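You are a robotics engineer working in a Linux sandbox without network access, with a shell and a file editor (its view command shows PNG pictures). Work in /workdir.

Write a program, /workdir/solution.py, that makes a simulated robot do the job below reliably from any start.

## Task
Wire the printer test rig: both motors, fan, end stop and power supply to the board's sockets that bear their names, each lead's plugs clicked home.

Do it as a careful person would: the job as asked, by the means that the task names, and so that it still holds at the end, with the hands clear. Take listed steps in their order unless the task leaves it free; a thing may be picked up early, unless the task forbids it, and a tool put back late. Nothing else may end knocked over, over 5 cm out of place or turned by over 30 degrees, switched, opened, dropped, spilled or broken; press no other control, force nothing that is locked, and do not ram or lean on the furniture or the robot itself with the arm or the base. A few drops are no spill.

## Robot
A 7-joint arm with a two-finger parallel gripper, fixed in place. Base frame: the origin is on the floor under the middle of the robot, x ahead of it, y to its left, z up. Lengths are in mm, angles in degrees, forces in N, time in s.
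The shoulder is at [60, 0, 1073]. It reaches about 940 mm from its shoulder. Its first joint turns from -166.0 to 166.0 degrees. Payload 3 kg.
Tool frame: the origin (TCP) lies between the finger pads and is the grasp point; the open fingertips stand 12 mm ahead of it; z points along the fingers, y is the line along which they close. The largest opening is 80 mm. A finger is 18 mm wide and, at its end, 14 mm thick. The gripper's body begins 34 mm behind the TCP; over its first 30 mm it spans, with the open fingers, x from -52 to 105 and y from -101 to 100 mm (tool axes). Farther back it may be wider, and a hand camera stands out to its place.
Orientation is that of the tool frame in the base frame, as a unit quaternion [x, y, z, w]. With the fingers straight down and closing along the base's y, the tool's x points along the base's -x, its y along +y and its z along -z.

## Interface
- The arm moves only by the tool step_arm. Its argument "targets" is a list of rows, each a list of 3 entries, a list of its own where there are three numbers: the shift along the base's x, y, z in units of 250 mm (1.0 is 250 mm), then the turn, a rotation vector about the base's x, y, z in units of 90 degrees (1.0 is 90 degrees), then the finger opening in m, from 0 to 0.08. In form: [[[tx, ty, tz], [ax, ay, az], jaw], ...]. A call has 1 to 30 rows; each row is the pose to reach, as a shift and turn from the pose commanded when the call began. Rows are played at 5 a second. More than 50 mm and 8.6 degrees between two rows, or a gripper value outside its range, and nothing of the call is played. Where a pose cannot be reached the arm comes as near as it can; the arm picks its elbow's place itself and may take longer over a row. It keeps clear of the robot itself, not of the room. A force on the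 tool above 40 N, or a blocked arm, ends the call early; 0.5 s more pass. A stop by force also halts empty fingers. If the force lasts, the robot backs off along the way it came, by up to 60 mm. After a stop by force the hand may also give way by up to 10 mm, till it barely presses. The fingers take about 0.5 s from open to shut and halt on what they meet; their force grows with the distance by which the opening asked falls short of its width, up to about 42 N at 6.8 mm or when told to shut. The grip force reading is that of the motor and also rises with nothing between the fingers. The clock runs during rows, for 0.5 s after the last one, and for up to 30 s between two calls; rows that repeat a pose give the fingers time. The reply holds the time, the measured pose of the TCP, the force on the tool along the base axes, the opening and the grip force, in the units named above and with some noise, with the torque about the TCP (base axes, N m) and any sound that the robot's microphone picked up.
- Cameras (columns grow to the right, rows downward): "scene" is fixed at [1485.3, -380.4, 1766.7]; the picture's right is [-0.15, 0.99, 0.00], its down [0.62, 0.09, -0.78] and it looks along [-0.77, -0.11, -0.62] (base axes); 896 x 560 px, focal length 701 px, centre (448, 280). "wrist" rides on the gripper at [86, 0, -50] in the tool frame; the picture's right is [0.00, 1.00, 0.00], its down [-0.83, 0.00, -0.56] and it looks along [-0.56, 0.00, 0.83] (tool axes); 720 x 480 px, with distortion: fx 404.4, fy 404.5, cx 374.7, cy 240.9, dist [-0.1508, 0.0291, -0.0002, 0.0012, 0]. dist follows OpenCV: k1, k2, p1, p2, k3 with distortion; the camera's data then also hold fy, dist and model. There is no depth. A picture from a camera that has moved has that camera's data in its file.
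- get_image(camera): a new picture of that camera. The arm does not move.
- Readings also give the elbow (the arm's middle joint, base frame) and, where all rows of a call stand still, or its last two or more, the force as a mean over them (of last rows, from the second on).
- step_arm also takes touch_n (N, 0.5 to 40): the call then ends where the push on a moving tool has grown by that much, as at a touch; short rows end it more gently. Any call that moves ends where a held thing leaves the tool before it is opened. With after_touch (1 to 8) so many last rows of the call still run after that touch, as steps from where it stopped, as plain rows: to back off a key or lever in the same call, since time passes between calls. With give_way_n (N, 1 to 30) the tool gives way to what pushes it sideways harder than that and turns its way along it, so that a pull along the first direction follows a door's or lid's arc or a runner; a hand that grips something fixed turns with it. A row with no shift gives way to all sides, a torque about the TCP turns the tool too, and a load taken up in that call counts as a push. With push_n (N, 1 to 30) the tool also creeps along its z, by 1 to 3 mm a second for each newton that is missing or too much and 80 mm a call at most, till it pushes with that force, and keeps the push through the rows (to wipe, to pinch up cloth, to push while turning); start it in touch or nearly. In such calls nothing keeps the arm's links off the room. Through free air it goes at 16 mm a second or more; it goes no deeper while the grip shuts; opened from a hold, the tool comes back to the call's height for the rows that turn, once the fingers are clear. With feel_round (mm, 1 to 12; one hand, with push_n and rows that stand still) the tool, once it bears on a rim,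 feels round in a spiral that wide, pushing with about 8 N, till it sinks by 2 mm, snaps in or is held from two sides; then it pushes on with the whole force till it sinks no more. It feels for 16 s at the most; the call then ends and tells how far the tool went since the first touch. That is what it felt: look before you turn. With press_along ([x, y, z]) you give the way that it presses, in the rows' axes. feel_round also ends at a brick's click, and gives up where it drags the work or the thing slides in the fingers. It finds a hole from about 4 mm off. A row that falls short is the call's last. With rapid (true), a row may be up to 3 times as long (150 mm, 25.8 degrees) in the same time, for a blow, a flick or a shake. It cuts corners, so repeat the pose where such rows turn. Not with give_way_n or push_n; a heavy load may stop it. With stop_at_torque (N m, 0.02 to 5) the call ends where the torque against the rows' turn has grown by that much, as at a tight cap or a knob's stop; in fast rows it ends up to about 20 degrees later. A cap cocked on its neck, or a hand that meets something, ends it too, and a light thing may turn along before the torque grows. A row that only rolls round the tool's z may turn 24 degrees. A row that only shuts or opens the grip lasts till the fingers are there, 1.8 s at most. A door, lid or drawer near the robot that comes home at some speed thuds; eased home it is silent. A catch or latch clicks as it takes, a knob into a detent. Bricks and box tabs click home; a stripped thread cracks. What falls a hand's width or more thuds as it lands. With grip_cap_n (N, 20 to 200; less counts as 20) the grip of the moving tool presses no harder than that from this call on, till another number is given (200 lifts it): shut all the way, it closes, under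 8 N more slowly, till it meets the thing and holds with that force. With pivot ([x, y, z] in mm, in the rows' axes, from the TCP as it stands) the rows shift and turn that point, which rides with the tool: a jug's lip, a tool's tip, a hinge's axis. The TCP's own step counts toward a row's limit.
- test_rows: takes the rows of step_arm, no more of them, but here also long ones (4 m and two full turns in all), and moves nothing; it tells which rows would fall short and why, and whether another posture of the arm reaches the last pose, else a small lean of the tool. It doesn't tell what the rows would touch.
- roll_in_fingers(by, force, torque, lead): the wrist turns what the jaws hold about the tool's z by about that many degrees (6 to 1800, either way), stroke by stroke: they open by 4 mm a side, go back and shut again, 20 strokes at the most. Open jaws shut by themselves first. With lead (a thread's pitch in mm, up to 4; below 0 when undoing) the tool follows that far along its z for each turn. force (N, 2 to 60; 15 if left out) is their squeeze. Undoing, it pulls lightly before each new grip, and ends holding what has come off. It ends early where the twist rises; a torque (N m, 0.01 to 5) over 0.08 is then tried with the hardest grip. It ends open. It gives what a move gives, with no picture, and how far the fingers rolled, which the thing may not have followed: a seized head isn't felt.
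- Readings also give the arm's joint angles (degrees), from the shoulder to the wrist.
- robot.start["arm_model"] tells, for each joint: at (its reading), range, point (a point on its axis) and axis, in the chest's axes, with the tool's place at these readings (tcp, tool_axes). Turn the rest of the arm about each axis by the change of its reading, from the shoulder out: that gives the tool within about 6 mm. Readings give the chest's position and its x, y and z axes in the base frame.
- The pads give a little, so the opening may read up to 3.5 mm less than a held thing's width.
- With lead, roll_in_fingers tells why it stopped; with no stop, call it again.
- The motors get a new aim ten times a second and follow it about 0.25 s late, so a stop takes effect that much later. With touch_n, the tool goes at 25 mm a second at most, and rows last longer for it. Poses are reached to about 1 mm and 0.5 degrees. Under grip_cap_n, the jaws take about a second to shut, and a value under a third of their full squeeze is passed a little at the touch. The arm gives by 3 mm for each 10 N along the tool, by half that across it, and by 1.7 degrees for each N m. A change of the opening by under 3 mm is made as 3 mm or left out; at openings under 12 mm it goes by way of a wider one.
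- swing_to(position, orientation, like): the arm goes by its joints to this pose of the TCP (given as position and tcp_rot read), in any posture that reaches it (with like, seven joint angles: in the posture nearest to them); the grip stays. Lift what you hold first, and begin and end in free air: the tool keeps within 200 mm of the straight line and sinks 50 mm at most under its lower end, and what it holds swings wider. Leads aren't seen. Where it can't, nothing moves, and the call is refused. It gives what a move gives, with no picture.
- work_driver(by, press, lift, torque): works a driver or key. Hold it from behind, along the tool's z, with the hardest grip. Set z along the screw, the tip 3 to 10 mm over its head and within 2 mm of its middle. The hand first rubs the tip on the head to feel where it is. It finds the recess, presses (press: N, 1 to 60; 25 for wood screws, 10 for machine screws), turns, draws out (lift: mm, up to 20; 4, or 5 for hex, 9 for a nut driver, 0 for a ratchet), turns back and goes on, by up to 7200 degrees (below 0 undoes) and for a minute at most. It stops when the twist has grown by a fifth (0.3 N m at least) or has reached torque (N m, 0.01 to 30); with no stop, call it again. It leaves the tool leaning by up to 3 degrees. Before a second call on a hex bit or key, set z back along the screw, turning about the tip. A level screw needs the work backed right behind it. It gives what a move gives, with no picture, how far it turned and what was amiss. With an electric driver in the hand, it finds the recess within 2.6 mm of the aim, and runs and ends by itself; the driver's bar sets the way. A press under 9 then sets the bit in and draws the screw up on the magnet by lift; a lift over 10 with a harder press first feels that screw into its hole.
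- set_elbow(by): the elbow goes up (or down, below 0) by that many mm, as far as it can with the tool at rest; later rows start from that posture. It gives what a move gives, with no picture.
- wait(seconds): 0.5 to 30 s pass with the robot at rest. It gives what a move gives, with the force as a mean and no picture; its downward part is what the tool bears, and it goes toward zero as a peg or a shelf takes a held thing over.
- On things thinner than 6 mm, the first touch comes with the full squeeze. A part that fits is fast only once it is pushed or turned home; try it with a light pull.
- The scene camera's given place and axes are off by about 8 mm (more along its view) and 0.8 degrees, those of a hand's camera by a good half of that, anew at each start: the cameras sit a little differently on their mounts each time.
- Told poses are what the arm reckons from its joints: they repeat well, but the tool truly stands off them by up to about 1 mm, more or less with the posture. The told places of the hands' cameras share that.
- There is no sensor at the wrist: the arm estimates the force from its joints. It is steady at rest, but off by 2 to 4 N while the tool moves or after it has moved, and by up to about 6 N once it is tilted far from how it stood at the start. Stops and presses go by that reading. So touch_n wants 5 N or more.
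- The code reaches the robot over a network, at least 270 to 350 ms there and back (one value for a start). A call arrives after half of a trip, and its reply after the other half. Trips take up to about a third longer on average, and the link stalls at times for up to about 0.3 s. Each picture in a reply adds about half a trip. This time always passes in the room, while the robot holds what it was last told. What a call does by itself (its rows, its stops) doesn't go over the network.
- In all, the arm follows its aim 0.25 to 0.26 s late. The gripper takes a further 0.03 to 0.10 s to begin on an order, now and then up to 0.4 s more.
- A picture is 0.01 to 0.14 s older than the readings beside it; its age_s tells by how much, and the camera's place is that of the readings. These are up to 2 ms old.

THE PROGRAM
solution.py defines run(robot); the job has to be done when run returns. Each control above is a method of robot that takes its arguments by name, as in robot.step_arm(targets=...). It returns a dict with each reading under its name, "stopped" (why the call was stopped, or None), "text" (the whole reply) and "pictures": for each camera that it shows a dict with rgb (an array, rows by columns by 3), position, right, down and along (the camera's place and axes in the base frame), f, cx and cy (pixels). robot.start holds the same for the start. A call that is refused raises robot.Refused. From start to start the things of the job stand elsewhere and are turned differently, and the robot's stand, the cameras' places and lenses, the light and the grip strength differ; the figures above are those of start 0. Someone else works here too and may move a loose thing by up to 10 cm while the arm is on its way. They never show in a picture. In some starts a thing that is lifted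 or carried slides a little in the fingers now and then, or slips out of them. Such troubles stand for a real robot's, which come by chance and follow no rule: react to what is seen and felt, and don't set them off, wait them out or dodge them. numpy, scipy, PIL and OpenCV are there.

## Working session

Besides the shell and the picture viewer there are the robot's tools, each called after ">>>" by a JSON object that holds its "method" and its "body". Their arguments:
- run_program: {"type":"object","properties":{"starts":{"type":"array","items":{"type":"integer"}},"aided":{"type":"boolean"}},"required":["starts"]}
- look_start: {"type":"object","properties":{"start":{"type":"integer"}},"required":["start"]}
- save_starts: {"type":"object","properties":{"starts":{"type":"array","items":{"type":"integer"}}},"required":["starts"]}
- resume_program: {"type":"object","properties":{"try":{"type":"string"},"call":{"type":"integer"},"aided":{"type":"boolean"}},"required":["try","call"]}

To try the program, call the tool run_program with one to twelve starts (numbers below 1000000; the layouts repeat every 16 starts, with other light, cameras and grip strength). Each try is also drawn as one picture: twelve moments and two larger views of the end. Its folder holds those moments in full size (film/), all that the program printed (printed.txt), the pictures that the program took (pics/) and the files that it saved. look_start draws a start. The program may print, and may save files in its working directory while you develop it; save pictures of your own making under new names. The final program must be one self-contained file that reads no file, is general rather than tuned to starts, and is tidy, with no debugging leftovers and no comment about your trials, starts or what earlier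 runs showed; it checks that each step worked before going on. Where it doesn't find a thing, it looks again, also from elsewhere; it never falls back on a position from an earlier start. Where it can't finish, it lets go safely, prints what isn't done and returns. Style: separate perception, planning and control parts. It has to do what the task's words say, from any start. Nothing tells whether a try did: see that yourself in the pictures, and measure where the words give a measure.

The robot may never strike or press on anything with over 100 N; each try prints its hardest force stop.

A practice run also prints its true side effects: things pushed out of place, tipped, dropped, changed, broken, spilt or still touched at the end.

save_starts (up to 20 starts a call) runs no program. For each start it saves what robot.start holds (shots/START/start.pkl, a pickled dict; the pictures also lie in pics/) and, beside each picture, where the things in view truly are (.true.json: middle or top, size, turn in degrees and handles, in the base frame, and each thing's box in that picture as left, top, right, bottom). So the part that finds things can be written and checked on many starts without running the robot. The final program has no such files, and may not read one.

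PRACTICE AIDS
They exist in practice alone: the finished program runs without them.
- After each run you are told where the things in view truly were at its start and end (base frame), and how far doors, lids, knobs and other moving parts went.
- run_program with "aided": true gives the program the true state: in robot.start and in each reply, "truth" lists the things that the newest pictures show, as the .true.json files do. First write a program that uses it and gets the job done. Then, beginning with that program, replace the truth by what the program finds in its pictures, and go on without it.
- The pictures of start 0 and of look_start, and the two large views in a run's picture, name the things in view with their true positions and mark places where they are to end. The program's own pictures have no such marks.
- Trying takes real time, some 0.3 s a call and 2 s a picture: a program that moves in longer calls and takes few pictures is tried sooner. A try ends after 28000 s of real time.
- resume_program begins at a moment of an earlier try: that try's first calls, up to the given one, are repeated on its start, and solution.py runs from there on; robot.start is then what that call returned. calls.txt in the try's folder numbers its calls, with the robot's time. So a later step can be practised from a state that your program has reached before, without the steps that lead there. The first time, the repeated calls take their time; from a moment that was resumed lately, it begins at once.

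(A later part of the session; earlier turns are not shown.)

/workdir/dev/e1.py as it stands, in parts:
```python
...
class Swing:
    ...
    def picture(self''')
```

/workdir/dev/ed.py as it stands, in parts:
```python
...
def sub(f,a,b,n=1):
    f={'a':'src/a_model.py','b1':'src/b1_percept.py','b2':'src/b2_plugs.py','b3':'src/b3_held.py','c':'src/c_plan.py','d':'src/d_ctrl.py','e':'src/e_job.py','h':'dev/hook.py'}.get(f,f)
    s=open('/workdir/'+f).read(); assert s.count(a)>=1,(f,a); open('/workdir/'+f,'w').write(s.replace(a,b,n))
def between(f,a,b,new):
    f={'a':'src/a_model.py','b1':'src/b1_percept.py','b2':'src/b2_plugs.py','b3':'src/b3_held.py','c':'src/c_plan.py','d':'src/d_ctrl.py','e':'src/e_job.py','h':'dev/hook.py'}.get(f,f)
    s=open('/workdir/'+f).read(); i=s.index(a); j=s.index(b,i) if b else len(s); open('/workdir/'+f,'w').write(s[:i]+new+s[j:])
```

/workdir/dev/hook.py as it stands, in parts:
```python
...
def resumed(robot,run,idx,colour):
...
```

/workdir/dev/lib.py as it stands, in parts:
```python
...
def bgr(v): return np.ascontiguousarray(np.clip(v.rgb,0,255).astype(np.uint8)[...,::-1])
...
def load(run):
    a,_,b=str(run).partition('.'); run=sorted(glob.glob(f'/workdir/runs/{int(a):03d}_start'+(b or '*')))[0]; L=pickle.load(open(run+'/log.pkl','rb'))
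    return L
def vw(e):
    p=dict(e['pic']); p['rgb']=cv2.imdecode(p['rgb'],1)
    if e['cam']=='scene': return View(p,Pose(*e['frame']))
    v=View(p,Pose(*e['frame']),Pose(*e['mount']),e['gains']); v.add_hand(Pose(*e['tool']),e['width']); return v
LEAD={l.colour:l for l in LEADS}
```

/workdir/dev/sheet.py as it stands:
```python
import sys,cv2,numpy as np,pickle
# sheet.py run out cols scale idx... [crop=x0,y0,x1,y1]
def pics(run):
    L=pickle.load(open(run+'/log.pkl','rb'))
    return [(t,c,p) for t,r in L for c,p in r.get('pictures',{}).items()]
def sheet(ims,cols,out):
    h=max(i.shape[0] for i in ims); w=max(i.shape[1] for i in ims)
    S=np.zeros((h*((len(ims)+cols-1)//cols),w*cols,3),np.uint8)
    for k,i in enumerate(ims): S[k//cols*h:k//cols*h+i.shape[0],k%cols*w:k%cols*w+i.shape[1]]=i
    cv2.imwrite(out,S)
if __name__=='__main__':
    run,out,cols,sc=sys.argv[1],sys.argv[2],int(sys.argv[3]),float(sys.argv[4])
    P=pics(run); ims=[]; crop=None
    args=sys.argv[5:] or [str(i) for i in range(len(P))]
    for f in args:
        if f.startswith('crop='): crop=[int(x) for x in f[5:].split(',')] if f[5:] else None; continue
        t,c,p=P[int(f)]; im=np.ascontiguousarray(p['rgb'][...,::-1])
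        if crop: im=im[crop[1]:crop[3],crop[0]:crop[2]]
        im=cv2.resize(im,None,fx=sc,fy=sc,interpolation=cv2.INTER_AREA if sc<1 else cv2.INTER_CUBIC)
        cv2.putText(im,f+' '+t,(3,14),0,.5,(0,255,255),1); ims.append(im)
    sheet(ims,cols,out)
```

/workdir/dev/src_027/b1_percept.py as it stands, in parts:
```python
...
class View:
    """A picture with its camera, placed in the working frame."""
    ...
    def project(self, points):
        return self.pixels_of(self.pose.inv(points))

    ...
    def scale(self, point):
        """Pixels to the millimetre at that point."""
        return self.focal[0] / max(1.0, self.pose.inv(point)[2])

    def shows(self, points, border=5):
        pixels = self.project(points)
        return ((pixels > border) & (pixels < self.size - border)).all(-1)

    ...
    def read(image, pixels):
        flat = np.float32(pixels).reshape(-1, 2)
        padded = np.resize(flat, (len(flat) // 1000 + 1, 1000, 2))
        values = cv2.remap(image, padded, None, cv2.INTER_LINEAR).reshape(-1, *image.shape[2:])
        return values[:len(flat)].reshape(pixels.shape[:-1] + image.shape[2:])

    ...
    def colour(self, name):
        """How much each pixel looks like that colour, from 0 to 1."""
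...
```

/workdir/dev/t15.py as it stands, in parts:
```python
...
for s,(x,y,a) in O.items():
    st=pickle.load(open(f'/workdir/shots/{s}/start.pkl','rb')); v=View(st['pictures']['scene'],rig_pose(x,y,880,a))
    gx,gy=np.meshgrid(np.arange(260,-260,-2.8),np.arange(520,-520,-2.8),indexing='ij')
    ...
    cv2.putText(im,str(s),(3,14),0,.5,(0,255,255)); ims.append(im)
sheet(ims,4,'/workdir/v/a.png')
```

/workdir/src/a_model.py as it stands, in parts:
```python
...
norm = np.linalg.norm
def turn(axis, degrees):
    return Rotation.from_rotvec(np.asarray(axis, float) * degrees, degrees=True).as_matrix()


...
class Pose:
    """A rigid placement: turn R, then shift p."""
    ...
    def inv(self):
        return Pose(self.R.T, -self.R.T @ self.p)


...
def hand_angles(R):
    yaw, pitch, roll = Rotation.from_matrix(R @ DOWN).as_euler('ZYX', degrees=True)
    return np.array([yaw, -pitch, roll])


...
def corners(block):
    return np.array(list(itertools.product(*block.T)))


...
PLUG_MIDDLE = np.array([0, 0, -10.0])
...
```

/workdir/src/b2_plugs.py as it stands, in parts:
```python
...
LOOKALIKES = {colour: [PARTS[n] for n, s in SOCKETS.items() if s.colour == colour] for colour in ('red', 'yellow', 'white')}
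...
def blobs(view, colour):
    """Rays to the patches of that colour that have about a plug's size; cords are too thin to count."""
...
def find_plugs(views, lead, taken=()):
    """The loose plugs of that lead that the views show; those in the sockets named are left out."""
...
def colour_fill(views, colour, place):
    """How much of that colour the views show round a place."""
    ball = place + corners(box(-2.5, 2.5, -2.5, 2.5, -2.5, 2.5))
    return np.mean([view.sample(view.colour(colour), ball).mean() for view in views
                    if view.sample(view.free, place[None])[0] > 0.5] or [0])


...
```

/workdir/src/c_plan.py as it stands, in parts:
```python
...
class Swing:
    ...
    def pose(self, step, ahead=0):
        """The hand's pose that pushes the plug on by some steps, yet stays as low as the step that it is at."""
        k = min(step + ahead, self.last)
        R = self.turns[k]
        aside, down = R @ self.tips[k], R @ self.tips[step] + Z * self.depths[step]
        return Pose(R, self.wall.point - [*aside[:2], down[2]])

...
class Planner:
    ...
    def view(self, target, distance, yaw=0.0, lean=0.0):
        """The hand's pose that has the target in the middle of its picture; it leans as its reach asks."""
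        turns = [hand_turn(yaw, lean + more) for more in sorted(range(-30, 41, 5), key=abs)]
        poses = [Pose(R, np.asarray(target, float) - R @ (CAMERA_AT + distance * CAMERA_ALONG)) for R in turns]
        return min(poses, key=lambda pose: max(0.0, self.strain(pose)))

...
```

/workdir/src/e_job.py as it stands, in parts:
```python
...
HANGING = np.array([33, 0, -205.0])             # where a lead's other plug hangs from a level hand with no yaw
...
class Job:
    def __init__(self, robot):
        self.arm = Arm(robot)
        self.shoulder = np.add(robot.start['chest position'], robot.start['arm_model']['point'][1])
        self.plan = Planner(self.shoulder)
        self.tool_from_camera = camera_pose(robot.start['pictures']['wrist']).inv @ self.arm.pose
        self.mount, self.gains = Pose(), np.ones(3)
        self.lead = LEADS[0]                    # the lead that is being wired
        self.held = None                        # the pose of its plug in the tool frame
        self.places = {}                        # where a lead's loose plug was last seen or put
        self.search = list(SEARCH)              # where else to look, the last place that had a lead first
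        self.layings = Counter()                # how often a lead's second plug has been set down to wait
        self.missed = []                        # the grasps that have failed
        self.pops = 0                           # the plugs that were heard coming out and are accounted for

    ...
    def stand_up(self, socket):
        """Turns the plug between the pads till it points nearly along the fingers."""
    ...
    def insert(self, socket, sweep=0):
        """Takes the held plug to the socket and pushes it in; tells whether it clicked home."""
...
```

```bash
cd /workdir; cat dev/x7.py; cat dev/mk.sh; cat dev/lib.py; grep -n "^48[0-3]" runs/030_start3/calls.txt | cut -c1-200; cat src/b2_plugs.py
```

```text
def _run(robot):
    job=resumed(robot,'027_start14',42,'yellow'); a=job.arm
    s='board POWER'
    plans=job.plan.stand_up_plans(job.lead,job.held,job.plan.plug_angle(s),np.array([0,-250,0]))
    _,wall,poses,stood=plans[0]
    job.go(poses[0],mm=5)
    for p in poses[1:]:
        job.go(p,rest=2); job.view(); t=min(_truth('yellow'),key=lambda t:norm(t[0]-a.pose.p))
        print(p.p,a.pose.p-p.p,a.force,a.reply['moment'],'true',t[0],t[2]['tilt'],t[2]['yaw'],a.pose.inv(t[0]))
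#!/bin/bash
cd /workdir; if [ "$1" = final ]; then cat src/*.py > solution.py; else cat src/*.py dev/hook.py $1 > solution.py; fi; python3 -c "exec(open('solution.py').read())" && wc -l solution.py
import sys,os,glob,json,pickle,time
sys.path.insert(0,'/workdir/dev')
DBG={}
for _f in sorted(glob.glob('/workdir/src/*.py')): exec(compile(open(_f).read(),_f,'exec'))
from sheet import sheet,pics
np.set_printoptions(precision=2,suppress=True,linewidth=200)
def bgr(v): return np.ascontiguousarray(np.clip(v.rgb,0,255).astype(np.uint8)[...,::-1])
def overlay(v,lead,pose,half=30,size=200,txt=''):
    m=PlugModel(lead); c=v.project(pose(PLUG_MIDDLE)); h=half*v.scale(pose(PLUG_MIDDLE)); k=size/(2*h)
    M=np.array([[k,0,size/2-k*c[0]],[0,k,size/2-k*c[1]]]); im=cv2.warpAffine(bgr(v),M,(size,size),flags=cv2.INTER_CUBIC)
    for b in (PLUG_BODY,nose_box(lead)):
        q=v.project(pose(corners(b)))@M[:,:2].T+M[:,2]
        for i in range(8):
            for j in (1,2,4):
                if not i&j: cv2.line(im,tuple(np.int32(q[i]*16)),tuple(np.int32(q[i|j]*16)),(255,255,0),1,cv2.LINE_AA,4)
    cv2.putText(im,txt,(2,12),0,.4,(0,255,255)); return im
def load(run):
    a,_,b=str(run).partition('.'); run=sorted(glob.glob(f'/workdir/runs/{int(a):03d}_start'+(b or '*')))[0]; L=pickle.load(open(run+'/log.pkl','rb'))
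    return L
def vw(e):
    p=dict(e['pic']); p['rgb']=cv2.imdecode(p['rgb'],1)
    if e['cam']=='scene': return View(p,Pose(*e['frame']))
    v=View(p,Pose(*e['frame']),Pose(*e['mount']),e['gains']); v.add_hand(Pose(*e['tool']),e['width']); return v
LEAD={l.colour:l for l in LEADS}
480:480 927.2 s step_arm
481:481 928.6 s step_arm
482:482 930.1 s step_arm
483:483 931.5 s step_arm


# ---- loose plugs

Sighting = namedtuple('Sighting', 'pose score')

LOOKALIKES = {colour: [PARTS[n] for n, s in SOCKETS.items() if s.colour == colour] for colour in ('red', 'yellow', 'white')}
LOOKALIKES['red'] += [PARTS['switch board']]
LOOKALIKES['white'] += [PARTS[n] for n in ('supply', 'left motor', 'right motor', 'heat sinks')] + LABELS
LOOKALIKES['green'] = [PARTS['board']] + [PARTS[n] + [[39, -2, 0], [2, 2, 2]] for n in ('left motor', 'right motor')]
LOOKALIKES['blue'] = []


def first_hit(origin, rays, blocks):
    """How far each ray goes till it meets one of the boxes."""
    hit = np.full(len(rays), np.inf)
    for block in blocks:
        t = (block[:, None] - origin) / np.where(rays == 0, 1e-9, rays)
        near, far = t.min(0).max(1), t.max(0).min(1)
        hit = np.minimum(hit, np.where((near < far) & (near > 0), near, np.inf))
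    return hit


def blobs(view, colour):
    """Rays to the patches of that colour that have about a plug's size; cords are too thin to count."""
    ahead = view.pose.R[:, 2]
    scale = view.scale(view.pose.p + ahead * (view.pose.p[2] - 20) / max(0.4, -ahead[2]))
    disc = cv2.getStructuringElement(cv2.MORPH_ELLIPSE, (int(3.3 * scale) * 2 + 1,) * 2)
    mask = cv2.morphologyEx(np.uint8(view.colour(colour) * view.free > 0.5), cv2.MORPH_CLOSE, np.ones((3, 3), np.uint8))
    _, _, stats, middles = cv2.connectedComponentsWithStats(cv2.morphologyEx(mask, cv2.MORPH_OPEN, disc))
    area = stats[:, cv2.CC_STAT_AREA] / scale ** 2
    middles = middles[(area > 50) & (area < 1800)]
    return view.rays(middles) if len(middles) else np.zeros((0, 3))


def plug_places(views, colour):
    """Places above the bench where two views agree on a plug-sized patch of that colour."""
    rays = [blobs(view, colour) for view in views]
    found = []
    for i, j in itertools.combinations(range(len(views)), 2):
        a, b = views[i].pose.p, views[j].pose.p
        for u, v in itertools.product(rays[i], rays[j]):
            s, t = np.linalg.lstsq(np.c_[u, -v], b - a, rcond=None)[0]
            place, gap = (a + s * u + b + t * v) / 2, norm(a + s * u - b - t * v)
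            inside = any(box_distance(place, block) < 2.5 for block in LOOKALIKES[colour])
            if gap < 5 and min(s, t) > 60 and -8 < place[2] < 130 and not inside:
                found.append((gap - norm(a - b) / 50, place))
    places = []
    for _, place in sorted(found, key=lambda f: f[0]):
        if all(norm(place - other) > 11 for other in places):
            places.append(place)
    return places


def outline_distance(pixels, points):
    """About how far each pixel lies outside the convex outline of the points."""
    hull = points[cv2.convexHull(np.float32(points), returnPoints=False)[:, 0]]
    edges = np.roll(hull, -1, 0) - hull
    normals = edges[:, ::-1] * [1, -1] / (norm(edges, axis=1, keepdims=True) + 1e-9)
    return (normals @ pixels.T - (hull * normals).sum(1)[:, None]).max(0)


class PlugModel:
    """A plug as it shows, in convex pieces with rounded edges: body, nose, black strain relief and the cord's beginning."""

    def __init__(self, lead):
        square = np.array([[1, 1], [1, -1], [-1, -1], [-1, 1]] * 2)
        ring = np.array([(turn(Z, angle) @ X)[:2] for angle in range(0, 360, 45)])
        w, t = np.array(lead.nose) * [0.46, 0.5] + [0.16, 0.1]
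        pieces = [[(square * [7.5, 5.0], -0.5), (square * [7.5, 5.0], -19.4)],
                  [(square[:4] * [w, t], -2), (square[:4] * [w, t], 5.95), (square * [w - 0.95, t - 0.95], 6.9)],
                  [(ring * 3.56, -19.7), (ring * 2.48, -25.7)],
                  [(square * 0.8, -26.6), (square * 0.8, -32)]]
        self.cores = np.array([[(x, y, z) for outline, z in piece for x, y in outline] for piece in pieces])
        self.radii = np.array([0.35, 0.0, 0.0, 0.9])
        self.colour = lead.colour


class Patch:
    """The part of a view round a place, for comparing with a plug's outline."""

    def __init__(self, view, place, model, mm):
        self.view, self.model, self.scale = view, model, view.scale(place)
        self.soft = max(1.2, mm * self.scale)
        steps = np.arange(-27, 27.1, mm) * self.scale
        pixels = np.stack(np.meshgrid(steps, steps), -1).reshape(-1, 2)
        self.pixels = pixels[norm(pixels, axis=1) < 27.1 * self.scale] + view.project(place)
        rays, origin = view.rays(self.pixels), view.pose.p
        solid = first_hit(origin, rays, PARTS.values())
        alike = first_hit(origin, rays, [block + [[-1], [1]] for block in LOOKALIKES[model.colour]])
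        usable = (solid > norm(place - origin) - 6) & ~(np.isfinite(alike) & (alike <= solid))
        self.weight = view.read(view.free, self.pixels) * usable
        self.colour, self.black = (view.read(view.colour(name), self.pixels) for name in (model.colour, 'black'))

    def draw(self, pose, grow=0.0):
        """Where the lead's colour and the black should show."""
        outlines = self.view.project(pose(self.model.cores))
        body, nose, relief, cord = (ramp(outline_distance(self.pixels, points) - (r + grow) * self.scale, self.soft, -self.soft)
                                    for points, r in zip(outlines, self.model.radii))
        solid = np.maximum(body, nose)
        if pose.R[:, 2] @ (pose.p - self.view.pose.p) > 0:
            return np.maximum(solid * (1 - relief), cord), relief * (1 - cord)
        return np.maximum(solid, cord * (1 - relief)), relief * (1 - solid)

    def misses(self, pose):
        colour, black = self.draw(pose)
        return np.r_[(colour - self.colour) * self.weight, 0.7 * black * (1 - self.black) * self.weight]

    def agreement(self, pose):
        """The share of the plug that is in sight, and how well its outline fits there (1 at best)."""
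        inner, wide = self.draw(pose, -0.5)[0], sum(self.draw(pose, 3.0))
        ring = np.clip(wide - sum(self.draw(pose, 0.7)), 0, 1) * self.weight
        seen = inner * self.weight
        return seen.sum() / (inner.sum() + 1), seen @ self.colour / (seen.sum() + 1) - ring @ self.colour / (ring.sum() + 1)


def plug_turns():
    """A coarse spread of the ways that a plug can be turned."""
    for dip, count in ((-30, 12), (0, 18), (25, 16), (50, 12), (75, 6)):
        for yaw, roll in itertools.product(np.arange(count) * 360 / count, (90, 45, 0, -45)):
            yield turn(Z, yaw) @ turn(Y, 90 + dip) @ turn(Z, roll)


PLUG_TURNS = list(plug_turns())


def settle(patches, pose, rounds):
    """The pose near that one whose outline fits the patches best, and what is left of the misfit."""
    middle = pose(PLUG_MIDDLE)

    def moved(six):
        R = turn(six[3:], 5) @ pose.R
        return Pose(R, middle + six[:3] - R @ PLUG_MIDDLE)

    def misses(six):
        trial = moved(six)
        sunk = min(0.0, trial(corners(PLUG_BODY))[:, 2].min() + 0.5)
        return np.concatenate([patch.misses(trial) for patch in patches] + [[sunk], six * 0.03])

    six, miss = np.zeros(6), misses(np.zeros(6))
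    for _ in range(rounds):
        slope = np.array([(misses(six + step) - miss) / 0.15 for step in np.eye(6) * 0.15])
        step = np.linalg.solve(slope @ slope.T + 0.3 * np.eye(6), -slope @ miss)
        tries = [(misses(six + step * k), six + step * k) for k in (2.0, 1.0, 0.4)]
        better, there = min(tries, key=lambda t: t[0] @ t[0])
        if better @ better > miss @ miss - 0.02:
            break
        miss, six = better, there
    return moved(six), miss @ miss


def refine_plug(views, lead, pose):
    """A plug's pose from the views that show it, starting at that pose."""
    model, middle = PlugModel(lead), pose(PLUG_MIDDLE)
    patches = [Patch(view, middle, model, 0.6) for view in views if view.shows(middle)]
    pose, _ = settle(patches, pose, 8)
    fits = [fit for share, fit in (patch.agreement(pose) for patch in patches) if share > 0.5]
    return Sighting(pose, (np.mean(fits) + min(fits)) / 2 if len(fits) > 1 else 0.0)


def fit_plug(views, lead, place):
    """The plug at about that place, whichever way it is turned."""
    model = PlugModel(lead)
    patches = [Patch(view, place, model, 1.3) for view in views if view.shows(place)]
    poses = [Pose(R, place - R @ (PLUG_MIDDLE + Z)) for R in PLUG_TURNS]
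    costs = [sum(norm(patch.misses(pose)) ** 2 for patch in patches) for pose in poses]
    starts = []
    for k in np.argsort(costs):
        if all(norm(poses[k].R[:, 2] - s.R[:, 2]) > 0.6 or abs(poses[k].R[:, 0] @ s.R[:, 0]) < 0.8 for s in starts):
            starts.append(poses[k])
            if len(starts) == 6:
                break
    pose, _ = min((settle(patches, start, 8) for start in starts), key=lambda fit: fit[1])
    return refine_plug(views, lead, pose)


def find_plugs(views, lead, taken=()):
    """The loose plugs of that lead that the views show; those in the sockets named are left out."""
    found = []
    for place in plug_places(views, lead.colour)[:8]:
        known = [seated(name) for name in taken] + [s.pose for s in found]
        if all(norm(place - pose(PLUG_MIDDLE)) > 14 for pose in known) and colour_fill(views, lead.colour, place) > 0.6:
            sighting = fit_plug(views, lead, place)
            if sighting.score > 0.55 and all(norm(sighting.pose(PLUG_MIDDLE) - pose(PLUG_MIDDLE)) > 11 for pose in known):
                found.append(sighting)
    return sorted(found, key=lambda s: -s.score)[:2]


def colour_fill(views, colour, place):
    """How much of that colour the views show round a place."""
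    ball = place + corners(box(-2.5, 2.5, -2.5, 2.5, -2.5, 2.5))
    return np.mean([view.sample(view.colour(colour), ball).mean() for view in views
                    if view.sample(view.free, place[None])[0] > 0.5] or [0])


def leads_near(views, plug):
    """Points round a plug, clear of it, that all views show in a lead's colour: cords and other plugs."""
    middle = plug(PLUG_MIDDLE)
    side, up = np.arange(-40, 40, 2.0), np.arange(max(2, middle[2] - 14), middle[2] + 12, 3.0)
    points = np.stack(np.meshgrid(middle[0] + side, middle[1] + side, up), -1).reshape(-1, 3)
    points = points[box_distance(plug.inv(points), box(-8, 8, -5.5, 5.5, -34, 7)) > 3.5]
    for block in PARTS.values():
        points = points[box_distance(points, block) > 1.5]
    views = [view for view in views if view.shows(middle, 30)]
    for view in views:
        own = view.project(plug(corners(box(-8, 8, -5.5, 5.5, -20, 7))))
        points = points[outline_distance(view.project(points), own) > view.scale(middle)]
    hits = [np.min([view.sample(np.maximum(view.colour(lead.colour), 1 - view.free), points) for view in views], 0)
            for lead in LEADS]
    return points[np.max(hits, 0) > 0.6]


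def socket_state(views, lead, socket):
    """What the views show of a socket: 'filled' with a plug of the lead, 'empty', or 'hidden'."""
    body = seated(socket)(skin(box(-5, 5, -3, 3, -17, -6), 3))
    views = [view for view in views if view.shows(body).all() and view.sample(view.free, body).min() > 0.5]
    if sum(find_mouth(view, socket, Pose(), 2) is not None for view in views) > 1:
        return 'empty'
    fills = [view.sample(view.colour(lead.colour), body).mean() for view in views]
    return 'filled' if len(views) > 1 and np.median(fills) > 0.45 else 'hidden'
```

```bash
cd /workdir; cat > dev/x8.py <<'EOF'
def _run(robot):
    job=resumed(robot,'030_start3',89,'white'); a=job.arm
    f=a.follow
    def f2(poses,jaw=None,rest=0,**k):
        poses=list(poses)
        if len(poses)>8 and not k:
            for i in range(0,len(poses),5):
                r=f(poses[i:i+5],jaw,rest if i+5>=len(poses) else 0); a.picture('scene'); print('scene',len(LOG)-1,a.pose.p,hand_angles(a.pose.R))
            return r
        return f(poses,jaw,rest,**k)
    a.follow=f2
    a.picture('scene')
    job.stand_up('END STOP'); a.picture('scene'); print('scene',len(LOG)-1)
    job.release=lambda *a:None
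    job.insert('END STOP'); a.picture('scene'); print('scene',len(LOG)-1)
DOTS=0
EOF
dev/mk.sh dev/x8.py
```

```text
1763 solution.py
```

>>> {"method": "resume_program", "body": {"try": "030_start3", "call": 455, "aided": true}}

```text
start 3: the program ran to its end; ended at 934 s after 41 calls; force stops 0; side effects: rig white lead b is still touched; rig white lead is still touched; picture: runs/031_start3/film.png
truly, at the start (base frame, mm): green motor lead middle [831.0, 220.0, 883.0]; green plug middle [758.0, 245.0, 885.0], turned -91.0 degrees; green plug middle [757.0, 197.0, 885.0], turned -91.0 degrees; red fan lead middle [721.0, 156.0, 883.0]; red plug middle [646.0, 174.0, 885.0], turned -85.0 degrees; red plug middle [650.0, 126.0, 885.0], turned -85.0 degrees; yellow power lead middle [747.0, -349.0, 883.0]; yellow plug middle [675.0, -318.0, 885.0], turned -97.0 degrees; yellow plug middle [673.0, -366.0, 885.0], turned -96.0 degrees; white switch lead middle [805.0, -394.0, 884.0]; white plug middle [728.0, -386.0, 886.0], turned -78.0 degrees; white plug middle [738.0, -434.0, 885.0], turned -76.0 degrees; blue motor lead middle [689.0, -555.0, 883.0]; blue plug middle [616.0, -533.0, 885.0], turned -89.0 degrees; blue plug middle [617.0, -581.0, 885.0], turned -89.0 degrees
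truly, at the end (base frame, mm): green motor lead middle [726.0, -99.0, 954.0]; green plug middle [746.0, -144.0, 950.0], turned -90.0 degrees; red fan lead middle [718.0, -142.0, 948.0]; red plug middle [727.0, -209.0, 914.0], turned -89.0 degrees; white switch lead middle [667.0, -207.0, 979.0]; white plug middle [662.0, -139.0, 915.0], turned -90.0 degrees; white plug middle [661.0, -233.0, 914.0], turned -90.0 degrees; blue motor lead middle [719.0, -130.0, 968.0]; blue plug middle [663.0, -171.0, 915.0], turned -89.0 degrees; blue plug middle [747.0, -64.0, 950.0], turned -90.0 degrees; frame corner middle [901.0, -250.0, 889.0], turned -90.0 degrees; glass wash jar middle [890.0, -80.0, 925.0], turned -90.0 degrees; empty spool middle [1005.0, -15.0, 903.0], turned -82.0 degrees; wire brush middle [890.0, 140.0, 900.0], turned -87.0 degrees; filament dryer dial middle [1104.0, -220.0, 923.0], turned to 0.0 degrees (shut 0.0, open 180.0)
truly, parts that move: frame corner screw turns from 0 (shut) to 1440 (open) degrees: 0 at the start, 0 to 0 on the way, 0 at the end; filament dryer dial turns from 0 (shut) to 180 (open) degrees: 0 at the start, 0 to 0 on the way, 0 at the end; top bench drawer unit drawer slides from 0 (shut) to 455 (open) mm: 0 at the start, 0 to 0 on the way, 0 at the end
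[1|879] stand_up white END STOP
   wall ([-1.0, -118.0, 24.0], 42, np.float64(7.0), 14)
scene 1 [  26.2 -164.   135.6] [77.1 -0.   0. ]
scene 2 [ -0.1 -90.2 173.8] [90.  -0.  -0.3]
scene 3 [   0.1 -104.2   57.8] [90.  -0.  -0.3]
scene 4 [  -0.4 -103.7   57.6] [90.  34.9 -0.2]
scene 5 [  -0.1 -104.5   57.5] [89.9 42.1 -0.1]
   swing 2/4/6 2/7/12 5/7/14 8/6/13 11/5/10 14/5/8
   #6 held [0.2 5.6] 30 sc 0.74@30 0.73@30 w 16 exp [0.2 7. ] 19 true [-0.7  6.2] [27, 23]
scene 7
[21|903] insert white END STOP
scene 8 [   0.3 -117.1   62.5] [82.5 -0.2 -0.1]
scene 9 [  -1.7 -122.7   61.2] [45.2 -0.  -0.1]
scene 10 [  -3.1 -127.8   59.9] [ 7.7  0.1 -0.1]
scene 11 [  -3.  -128.6   59.6] [ 0.2 29.8 -0. ]
   #12 held [-0.6  5.9] 27 sc 0.72 w 16 exp [0.2 5.6] 30 true [-2.2  6.4] [33, 27]
   mouth [1.1 0.2 0. ]
   probes [8.4, 8.2, 7.3] -> [-2. -0.] hand [ 0.  27.3  0.2]
   push 7.0/7 6.5/9 5.0/9 4.7/13 1.2/11 True grip 25.3
scene 13
cpu 3
```

```bash
cd /workdir; cat > dev/sc.py <<'EOF'
# sc.py run cols half idx...  scene crops round the tool
from lib import *
L=load(sys.argv[1]); cols=int(sys.argv[2]); half=int(sys.argv[3]); ims=[]
for a in sys.argv[4:]:
    e=L[int(a)]; v=vw(e); im=bgr(v); c=v.project(Pose(*e['tool'])([0,0,-30]))
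    im=cv2.resize(cv2.getRectSubPix(im,(2*half,2*half),(float(c[0]),float(c[1]))),(400,400),interpolation=cv2.INTER_CUBIC)
    cv2.putText(im,a,(3,14),0,.5,(0,255,255)); ims.append(im)
sheet(ims,cols,'/workdir/v/a.png')
EOF
python3 dev/sc.py 31 4 75 0 1 2 3 4 5 7 8 9 10 11 13
```

```text
(no output)
```

View /workdir/v/a.png

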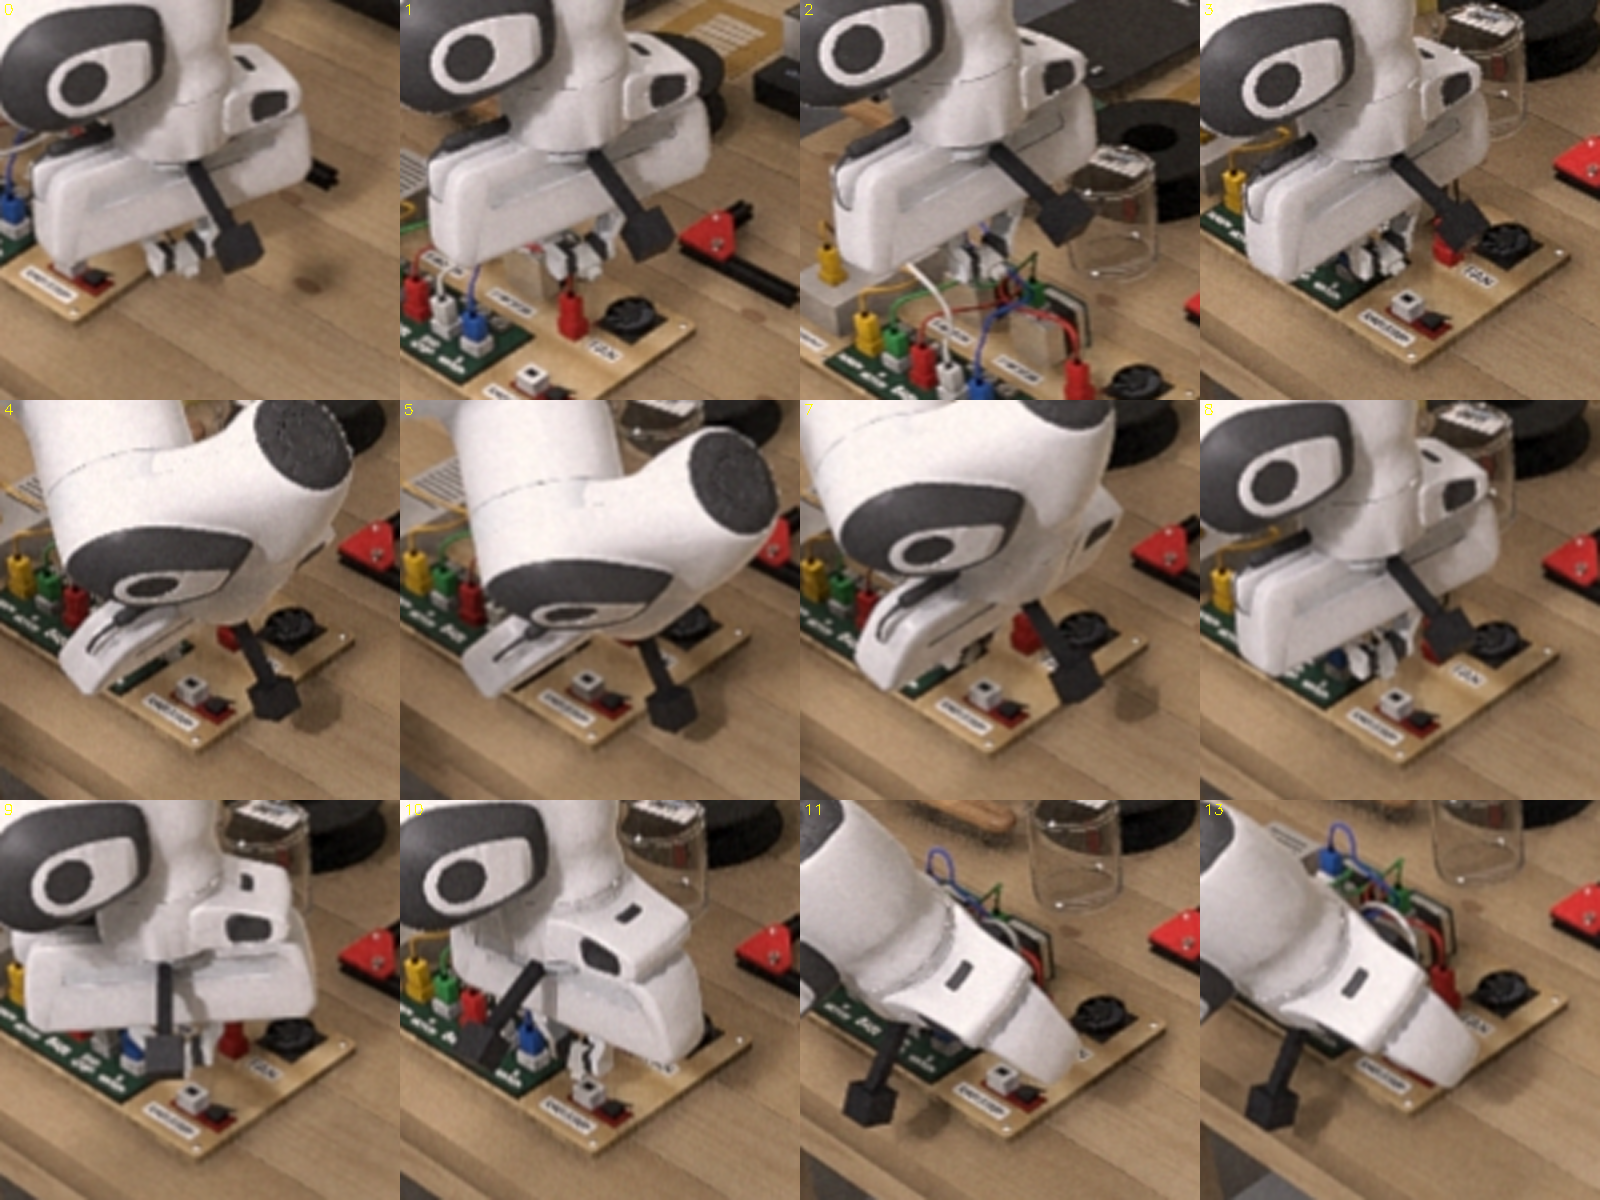

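```bash
cd /workdir; cat > dev/t20.py <<'EOF'
from lib import *
ims=[]
for s in range(16):
    try: st=pickle.load(open(f'/workdir/shots/{s}/start.pkl','rb'))
    except Exception: continue
    v=View(st['pictures']['scene']); T=Pose(Rotation.from_quat(st['tcp_rot']).as_matrix(),st['position'])
    d=T.inv(v.pose.p); c=v.project(T([0,0,-50])); h=int(110*v.scale(T.p))
    if d[0]>0 or not (20<c[0]<876 and 20<c[1]<540): continue
    k=400/(2*h); M=np.array([[k,0,200-k*c[0]],[0,k,200-k*c[1]]]); im=cv2.warpAffine(bgr(v),M,(400,400),flags=cv2.INTER_CUBIC)
    cv2.putText(im,f'{s} {np.round(d)}',(3,14),0,.5,(0,255,255)); ims.append(im)
sheet(ims[:8],4,'/workdir/v/a.png')
EOF
python3 dev/t20.py
```

```text
(no output)
```

View /workdir/v/a.png

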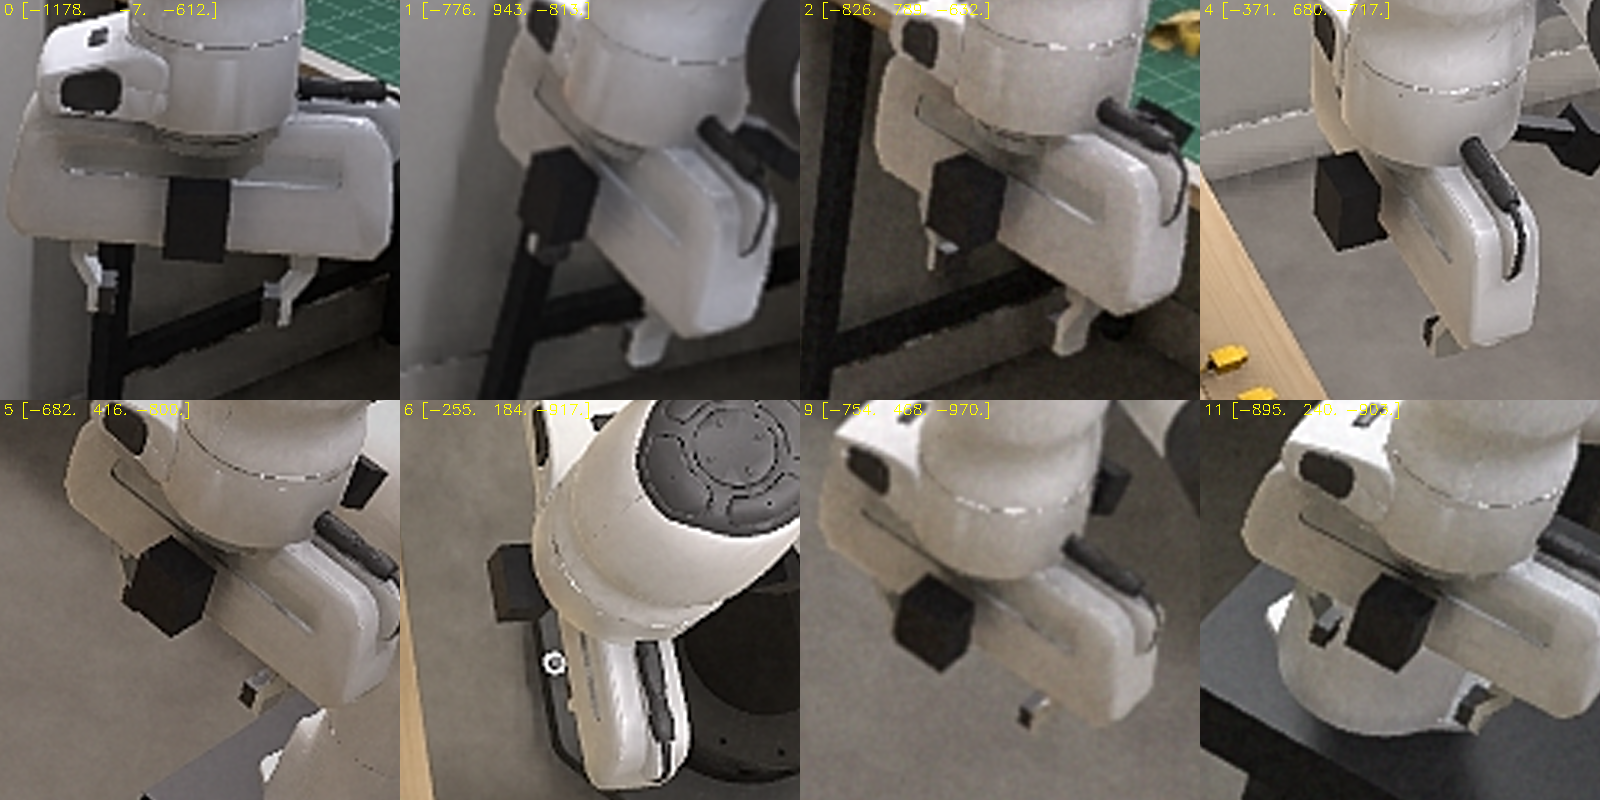

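```bash
cd /workdir; sed -n 1,125p src/b1_percept.py; cat dev/ed.py
```

```text
# ======================================================================================================
# Perception
# ======================================================================================================

BENCH_HEIGHT = 880                              # only where the search for the rig begins


def ramp(value, lo, hi):
    return np.clip((value - lo) / (hi - lo), 0, 1)


def camera_pose(picture):
    u, _, vt = np.linalg.svd(np.array([picture['right'], picture['down'], picture['along']]).T)
    return Pose(u @ vt, picture['position'])


class View:
    """A picture with its camera, placed in the working frame."""

    def __init__(self, picture, frame=Pose(), mount=Pose(), gains=(1, 1, 1)):
        self.told = camera_pose(picture)
        self.pose = frame.inv @ self.told @ mount
        self.focal = np.array([picture['f'], picture.get('fy', picture['f'])])
        self.centre = np.array([picture['cx'], picture['cy']])
        self.dist = np.asarray(picture.get('dist', np.zeros(5)), float)
        self.rgb = np.asarray(picture['rgb'], np.float32) * np.float32(gains)
        self.size = np.array(self.rgb.shape[1::-1])
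        self.maps = {}
        self.free = np.ones(self.rgb.shape[:2], np.float32)
        self.tool = None

    def add_hand(self, tool, opening):
        """Notes where the hand was, and that its fingers hide a part of the picture."""
        self.tool = tool
        links = [box(-12, 12, opening / 2, opening / 2 + 45, -45, -16) * [1, side, 1] for side in (1, -1)]
        for block in finger_blocks(opening) + links:
            outline = cv2.convexHull(np.int32(self.project(tool(skin(np.sort(block, axis=0), 8)))))
            cv2.fillConvexPoly(self.free, outline, 0)
        self.free = cv2.erode(self.free, np.ones((9, 9), np.uint8))

    def pixels_of(self, local):
        """Where points of the camera's own frame show."""
        x, y = (local[..., k] / np.maximum(local[..., 2], 1.0) for k in (0, 1))
        k1, k2, p1, p2, k3 = self.dist
        r = np.minimum(x * x + y * y, 2.5)
        gain = 1 + r * (k1 + r * (k2 + r * k3))
        bent = [x * gain + 2 * p1 * x * y + p2 * (r + 2 * x * x), y * gain + p1 * (r + 2 * y * y) + 2 * p2 * x * y]
        return np.stack(bent, -1) * self.focal + self.centre

    def project(self, points):
        return self.pixels_of(self.pose.inv(points))

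    def rays(self, pixels):
        matrix = np.array([[self.focal[0], 0, self.centre[0]], [0, self.focal[1], self.centre[1]], [0, 0, 1]])
        flat = cv2.undistortPointsIter(np.asarray(pixels, float).reshape(-1, 1, 2), matrix, self.dist, None, None,
                                       (cv2.TERM_CRITERIA_COUNT, 12, 0))[:, 0]
        rays = np.c_[flat, np.ones(len(flat))] @ self.pose.R.T
        return rays / norm(rays, axis=1, keepdims=True)

    def scale(self, point):
        """Pixels to the millimetre at that point."""
        return self.focal[0] / max(1.0, self.pose.inv(point)[2])

    def shows(self, points, border=5):
        pixels = self.project(points)
        return ((pixels > border) & (pixels < self.size - border)).all(-1)

    @staticmethod
    def read(image, pixels):
        flat = np.float32(pixels).reshape(-1, 2)
        padded = np.resize(flat, (len(flat) // 1000 + 1, 1000, 2))
        values = cv2.remap(image, padded, None, cv2.INTER_LINEAR).reshape(-1, *image.shape[2:])
        return values[:len(flat)].reshape(pixels.shape[:-1] + image.shape[2:])

    def sample(self, image, points):
        return self.read(image, self.project(points))

    def colour(self, name):
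        """How much each pixel looks like that colour, from 0 to 1."""
        if name not in self.maps:
            soft = cv2.GaussianBlur(self.rgb, (0, 0), 0.7)
            hue, _, value = cv2.split(cv2.cvtColor(soft, cv2.COLOR_RGB2HSV))
            vivid = (value - soft.min(2)) / (value + 6)
            light = value / np.median(value)

            def near(middle, half):
                return ramp(abs(wrap(hue - middle)), half + 6, half - 6)

            self.maps = {
                'red': near(358, 17) * ramp(vivid, 0.36, 0.58),
                'yellow': near(46, 14) * ramp(vivid, 0.54, 0.72),
                'green': near(130, 45) * ramp(vivid, 0.2, 0.4),
                'blue': near(220, 28) * ramp(vivid, 0.3, 0.52),
                'white': ramp(vivid, 0.25, 0.15) * ramp(light, 0.55, 0.8),
                'black': ramp(light, 0.5, 0.25) * ramp(vivid, 0.7, 0.45),
                'board': near(150, 50) * ramp(vivid, 0.1, 0.25) * ramp(light, 1.3, 0.9),
            }
        return self.maps[name]


# ---- the rig

def top_points(block, step, inset=0.0):
    x, y = (np.linspace(lo + inset, hi - inset, max(2, int((hi - lo) / step))) for lo, hi in block.T[:2])
    return np.stack(np.meshgrid(x, y, block[1, 2]), -1).reshape(-1, 3)


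def rig_marks():
    """Points of the rig, in groups: the colour that they have and the group's weight."""
    def tops(colour):
        return np.concatenate([top_points(PARTS[n], 9, 1.5) for n, s in SOCKETS.items() if s.colour == colour])

    board = PARTS['board']
    around = top_points(board + [[-16, -16, 0], [16, 16, 0]], 12)
    return [('board', top_points(board, 14, 6), 1.5), ('board', around[box_distance(around, board) > 10], -1.0),
            ('red', tops('red'), 1.0), ('yellow', tops('yellow'), 1.0), ('white', tops('white'), 1.0),
            ('white', top_points(PARTS['supply'], 20, 5), 0.7), ('black', top_points(PARTS['fan'], 12, 5), 0.5)]


RIG_MARKS = rig_marks()


def rig_pose(x, y, z, yaw):
import re
def sub(f,a,b,n=1):
    f={'a':'src/a_model.py','b1':'src/b1_percept.py','b2':'src/b2_plugs.py','b3':'src/b3_held.py','c':'src/c_plan.py','d':'src/d_ctrl.py','e':'src/e_job.py','h':'dev/hook.py'}.get(f,f)
    s=open('/workdir/'+f).read(); assert s.count(a)>=1,(f,a); open('/workdir/'+f,'w').write(s.replace(a,b,n))
def between(f,a,b,new):
    f={'a':'src/a_model.py','b1':'src/b1_percept.py','b2':'src/b2_plugs.py','b3':'src/b3_held.py','c':'src/c_plan.py','d':'src/d_ctrl.py','e':'src/e_job.py','h':'dev/hook.py'}.get(f,f)
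    s=open('/workdir/'+f).read(); i=s.index(a); j=s.index(b,i) if b else len(s); open('/workdir/'+f,'w').write(s[:i]+new+s[j:])
```

```bash
cd /workdir; cp -r src dev/src_030; cat > /tmp/e1.py <<'EOF'
import sys; sys.path.insert(0,'/workdir/dev')
from ed import *
between('b2','def blobs(view, colour):','    _, _, stats, middles','''def blobs(view, colour, height=20, blocks=()):
    """Rays to the patches of that colour, outside the blocks, that have a plug's size at that height; cords are too thin."""
    ahead = view.pose.R[:, 2]
    scale = view.scale(view.pose.p + ahead * (view.pose.p[2] - height) / max(0.4, -ahead[2]))
    disc = cv2.getStructuringElement(cv2.MORPH_ELLIPSE, (int(3.3 * scale) * 2 + 1,) * 2)
    mask = cv2.morphologyEx(np.uint8(view.colour(colour) * view.free > 0.5), cv2.MORPH_CLOSE, np.ones((3, 3), np.uint8))
    for block in blocks:
        if view.shows(corners(block), -150).all():
            cv2.fillConvexPoly(mask, cv2.convexHull(np.int32(view.project(corners(block)))), 0)
''')
sub('b2','rays = [blobs(view, colour) for view in views]','rays = [np.r_[blobs(view, colour), blobs(view, colour, blocks=LOOKALIKES[colour])] for view in views]')
sub('b2','''        if all(norm(place - other) > 11 for other in places):
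''','''        if all(norm(place - other) > 11 for other in places) and colour_fill(views, colour, place) > 0.6:
''')
sub('b2',''' for pose in known) and colour_fill(views, lead.colour, place) > 0.6:''',''' for pose in known):''')
sub('b2','''def leads_near(''','''def find_hanging(view, lead, expected):
    """Where the plug hangs that is expected at about that place and just that height."""
    rays = blobs(view, lead.colour, expected[2])
    places = view.pose.p + rays * (expected[2] - view.pose.p[2]) / rays[:, 2:]
    return min((place for place in places if norm(place - expected) < 50), key=lambda place: norm(place - expected), default=expected)


def leads_near(''')
EOF
python3 /tmp/e1.py; cat > dev/t21.py <<'EOF'
from lib import *
import re as _re
ims=[]
for run in sys.argv[1:]:
    L=load(run); a,b=run.split('.'); txt=open(f'/workdir/runs/{int(a):03d}_start{b}/printed.txt').read()
    for i in map(int,_re.findall(r'#(\d+) hanging',txt)):
        e=L[i]; v=vw(e); c=e['step'].split()[1] if e['step'] else None
        if not c: c=[x['step'].split()[1] for x in L[:i] if x['step']][-1]
        F=Pose(*e['frame']); T=Pose(*e['tool']); ex=T.p+turn(Z,hand_angles(T.R)[0])@HANGING
        t=[F.inv(t['centre']) for t in e['truth'] if t['name']==c+' plug']; t=[x for x in t if norm(x-T.p)>40]
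        p=find_hanging(v,LEAD[c],ex); print(run,i,c,'seen',np.round(p-ex),'true',[np.round(x-ex) for x in t],'err',[np.round(p-x)[:2] for x in t])
        q=v.project(p); im=cv2.resize(cv2.getRectSubPix(bgr(v),(130,130),tuple(map(float,v.project(ex)))),(195,195)); cv2.circle(im,tuple(np.int32((q-v.project(ex))*1.5+97)),3,(255,0,255),-1); ims.append(im)
sheet(ims,8,'/workdir/v/a.png')
L=load('30.3'); t=time.time()
for s in find_plugs([vw(L[i]) for i in (95,96,97)],LEAD['white']): print(s.pose(PLUG_MIDDLE),s.score)
for s in find_plugs([vw(L[i]) for i in (98,99,100)],LEAD['white']): print(s.pose(PLUG_MIDDLE),s.score)
print(time.time()-t)
EOF
python3 dev/t21.py 30.3 30.7 30.14 30.5
```

```text
30.3 11 green seen [ 15. -20.   0.] true [array([ 12., -20.,   6.])] err [array([ 3., -0.])]
30.3 17 green seen [  1. -12.   0.] true [array([ -2., -13.,   8.])] err [array([3., 1.])]
30.3 33 red seen [12. 33.  0.] true [array([ 7., 30., 10.])] err [array([5., 3.])]
30.3 51 yellow seen [ -7. -31.   0.] true [array([-12., -30.,   9.])] err [array([ 5., -0.])]
30.3 65 blue seen [ 29. -17.   0.] true [array([ 31., -13., -34.])] err [array([-2., -3.])]
30.3 67 blue seen [16. -2. -0.] true [array([ 6., -3., 18.])] err [array([10.,  1.])]
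30.3 83 white seen [-12. -22.   0.] true [array([-13., -24.,   2.])] err [array([1., 2.])]
30.7 12 green seen [19.  2.  0.] true [array([17.,  1.,  1.])] err [array([2., 1.])]
30.7 28 red seen [13. 27.  0.] true [array([10., 26.,  4.])] err [array([3., 1.])]
30.7 48 yellow seen [-12. -33.   0.] true [array([-17., -32.,   7.])] err [array([ 5., -0.])]
30.7 62 blue seen [ 2. 23.  0.] true [array([  3.,  36., -29.])] err [array([ -1., -14.])]
30.7 64 blue seen [ 15. -21.   0.] true [array([  2., -19.,  24.])] err [array([12., -2.])]
30.7 78 white seen [10. -2.  0.] true [array([ 14.,  14., -35.])] err [array([ -4., -16.])]
30.7 80 white seen [ 4. -7.  0.] true [array([ 4., -8.,  2.])] err [array([0., 1.])]
30.14 11 green seen [28.  7.  0.] true [array([25.,  6.,  3.])] err [array([3., 1.])]
30.14 26 red seen [18. -6.  0.] true [array([13., -7.,  9.])] err [array([5., 1.])]
30.14 44 yellow seen [ -4. -30.   0.] true [array([-11., -30.,  12.])] err [array([ 7., -0.])]
30.14 57 blue seen [11. -8.  0.] true [array([ 13.,   6., -32.])] err [array([ -2., -14.])]
30.14 59 blue seen [16. -7.  0.] true [array([ 8., -7., 18.])] err [array([8., 0.])]
30.14 73 white seen [27. -3.  0.] true [array([ 33.,  14., -32.])] err [array([ -6., -16.])]
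30.14 76 white seen [13. -8.  0.] true [array([ 6., -9., 16.])] err [array([7., 1.])]
30.5 11 green seen [13. 24.  0.] true [array([ 7., 22.,  6.])] err [array([6., 2.])]
30.5 26 red seen [10. 35.  0.] true [array([ 3., 32., 10.])] err [array([7., 3.])]
30.5 47 yellow seen [-11. -30.   0.] true [array([-16., -30.,   5.])] err [array([5., 0.])]
30.5 67 blue seen [2. 7. 0.] true [array([  2.,  24., -37.])] err [array([  1., -17.])]
30.5 69 blue seen [15. -7.  0.] true [array([ 9., -7., 15.])] err [array([ 7., -0.])]
30.5 85 white seen [-17. -19.  -0.] true [array([-16., -22.,   1.])] err [array([-0.,  3.])]
8.152034759521484
```

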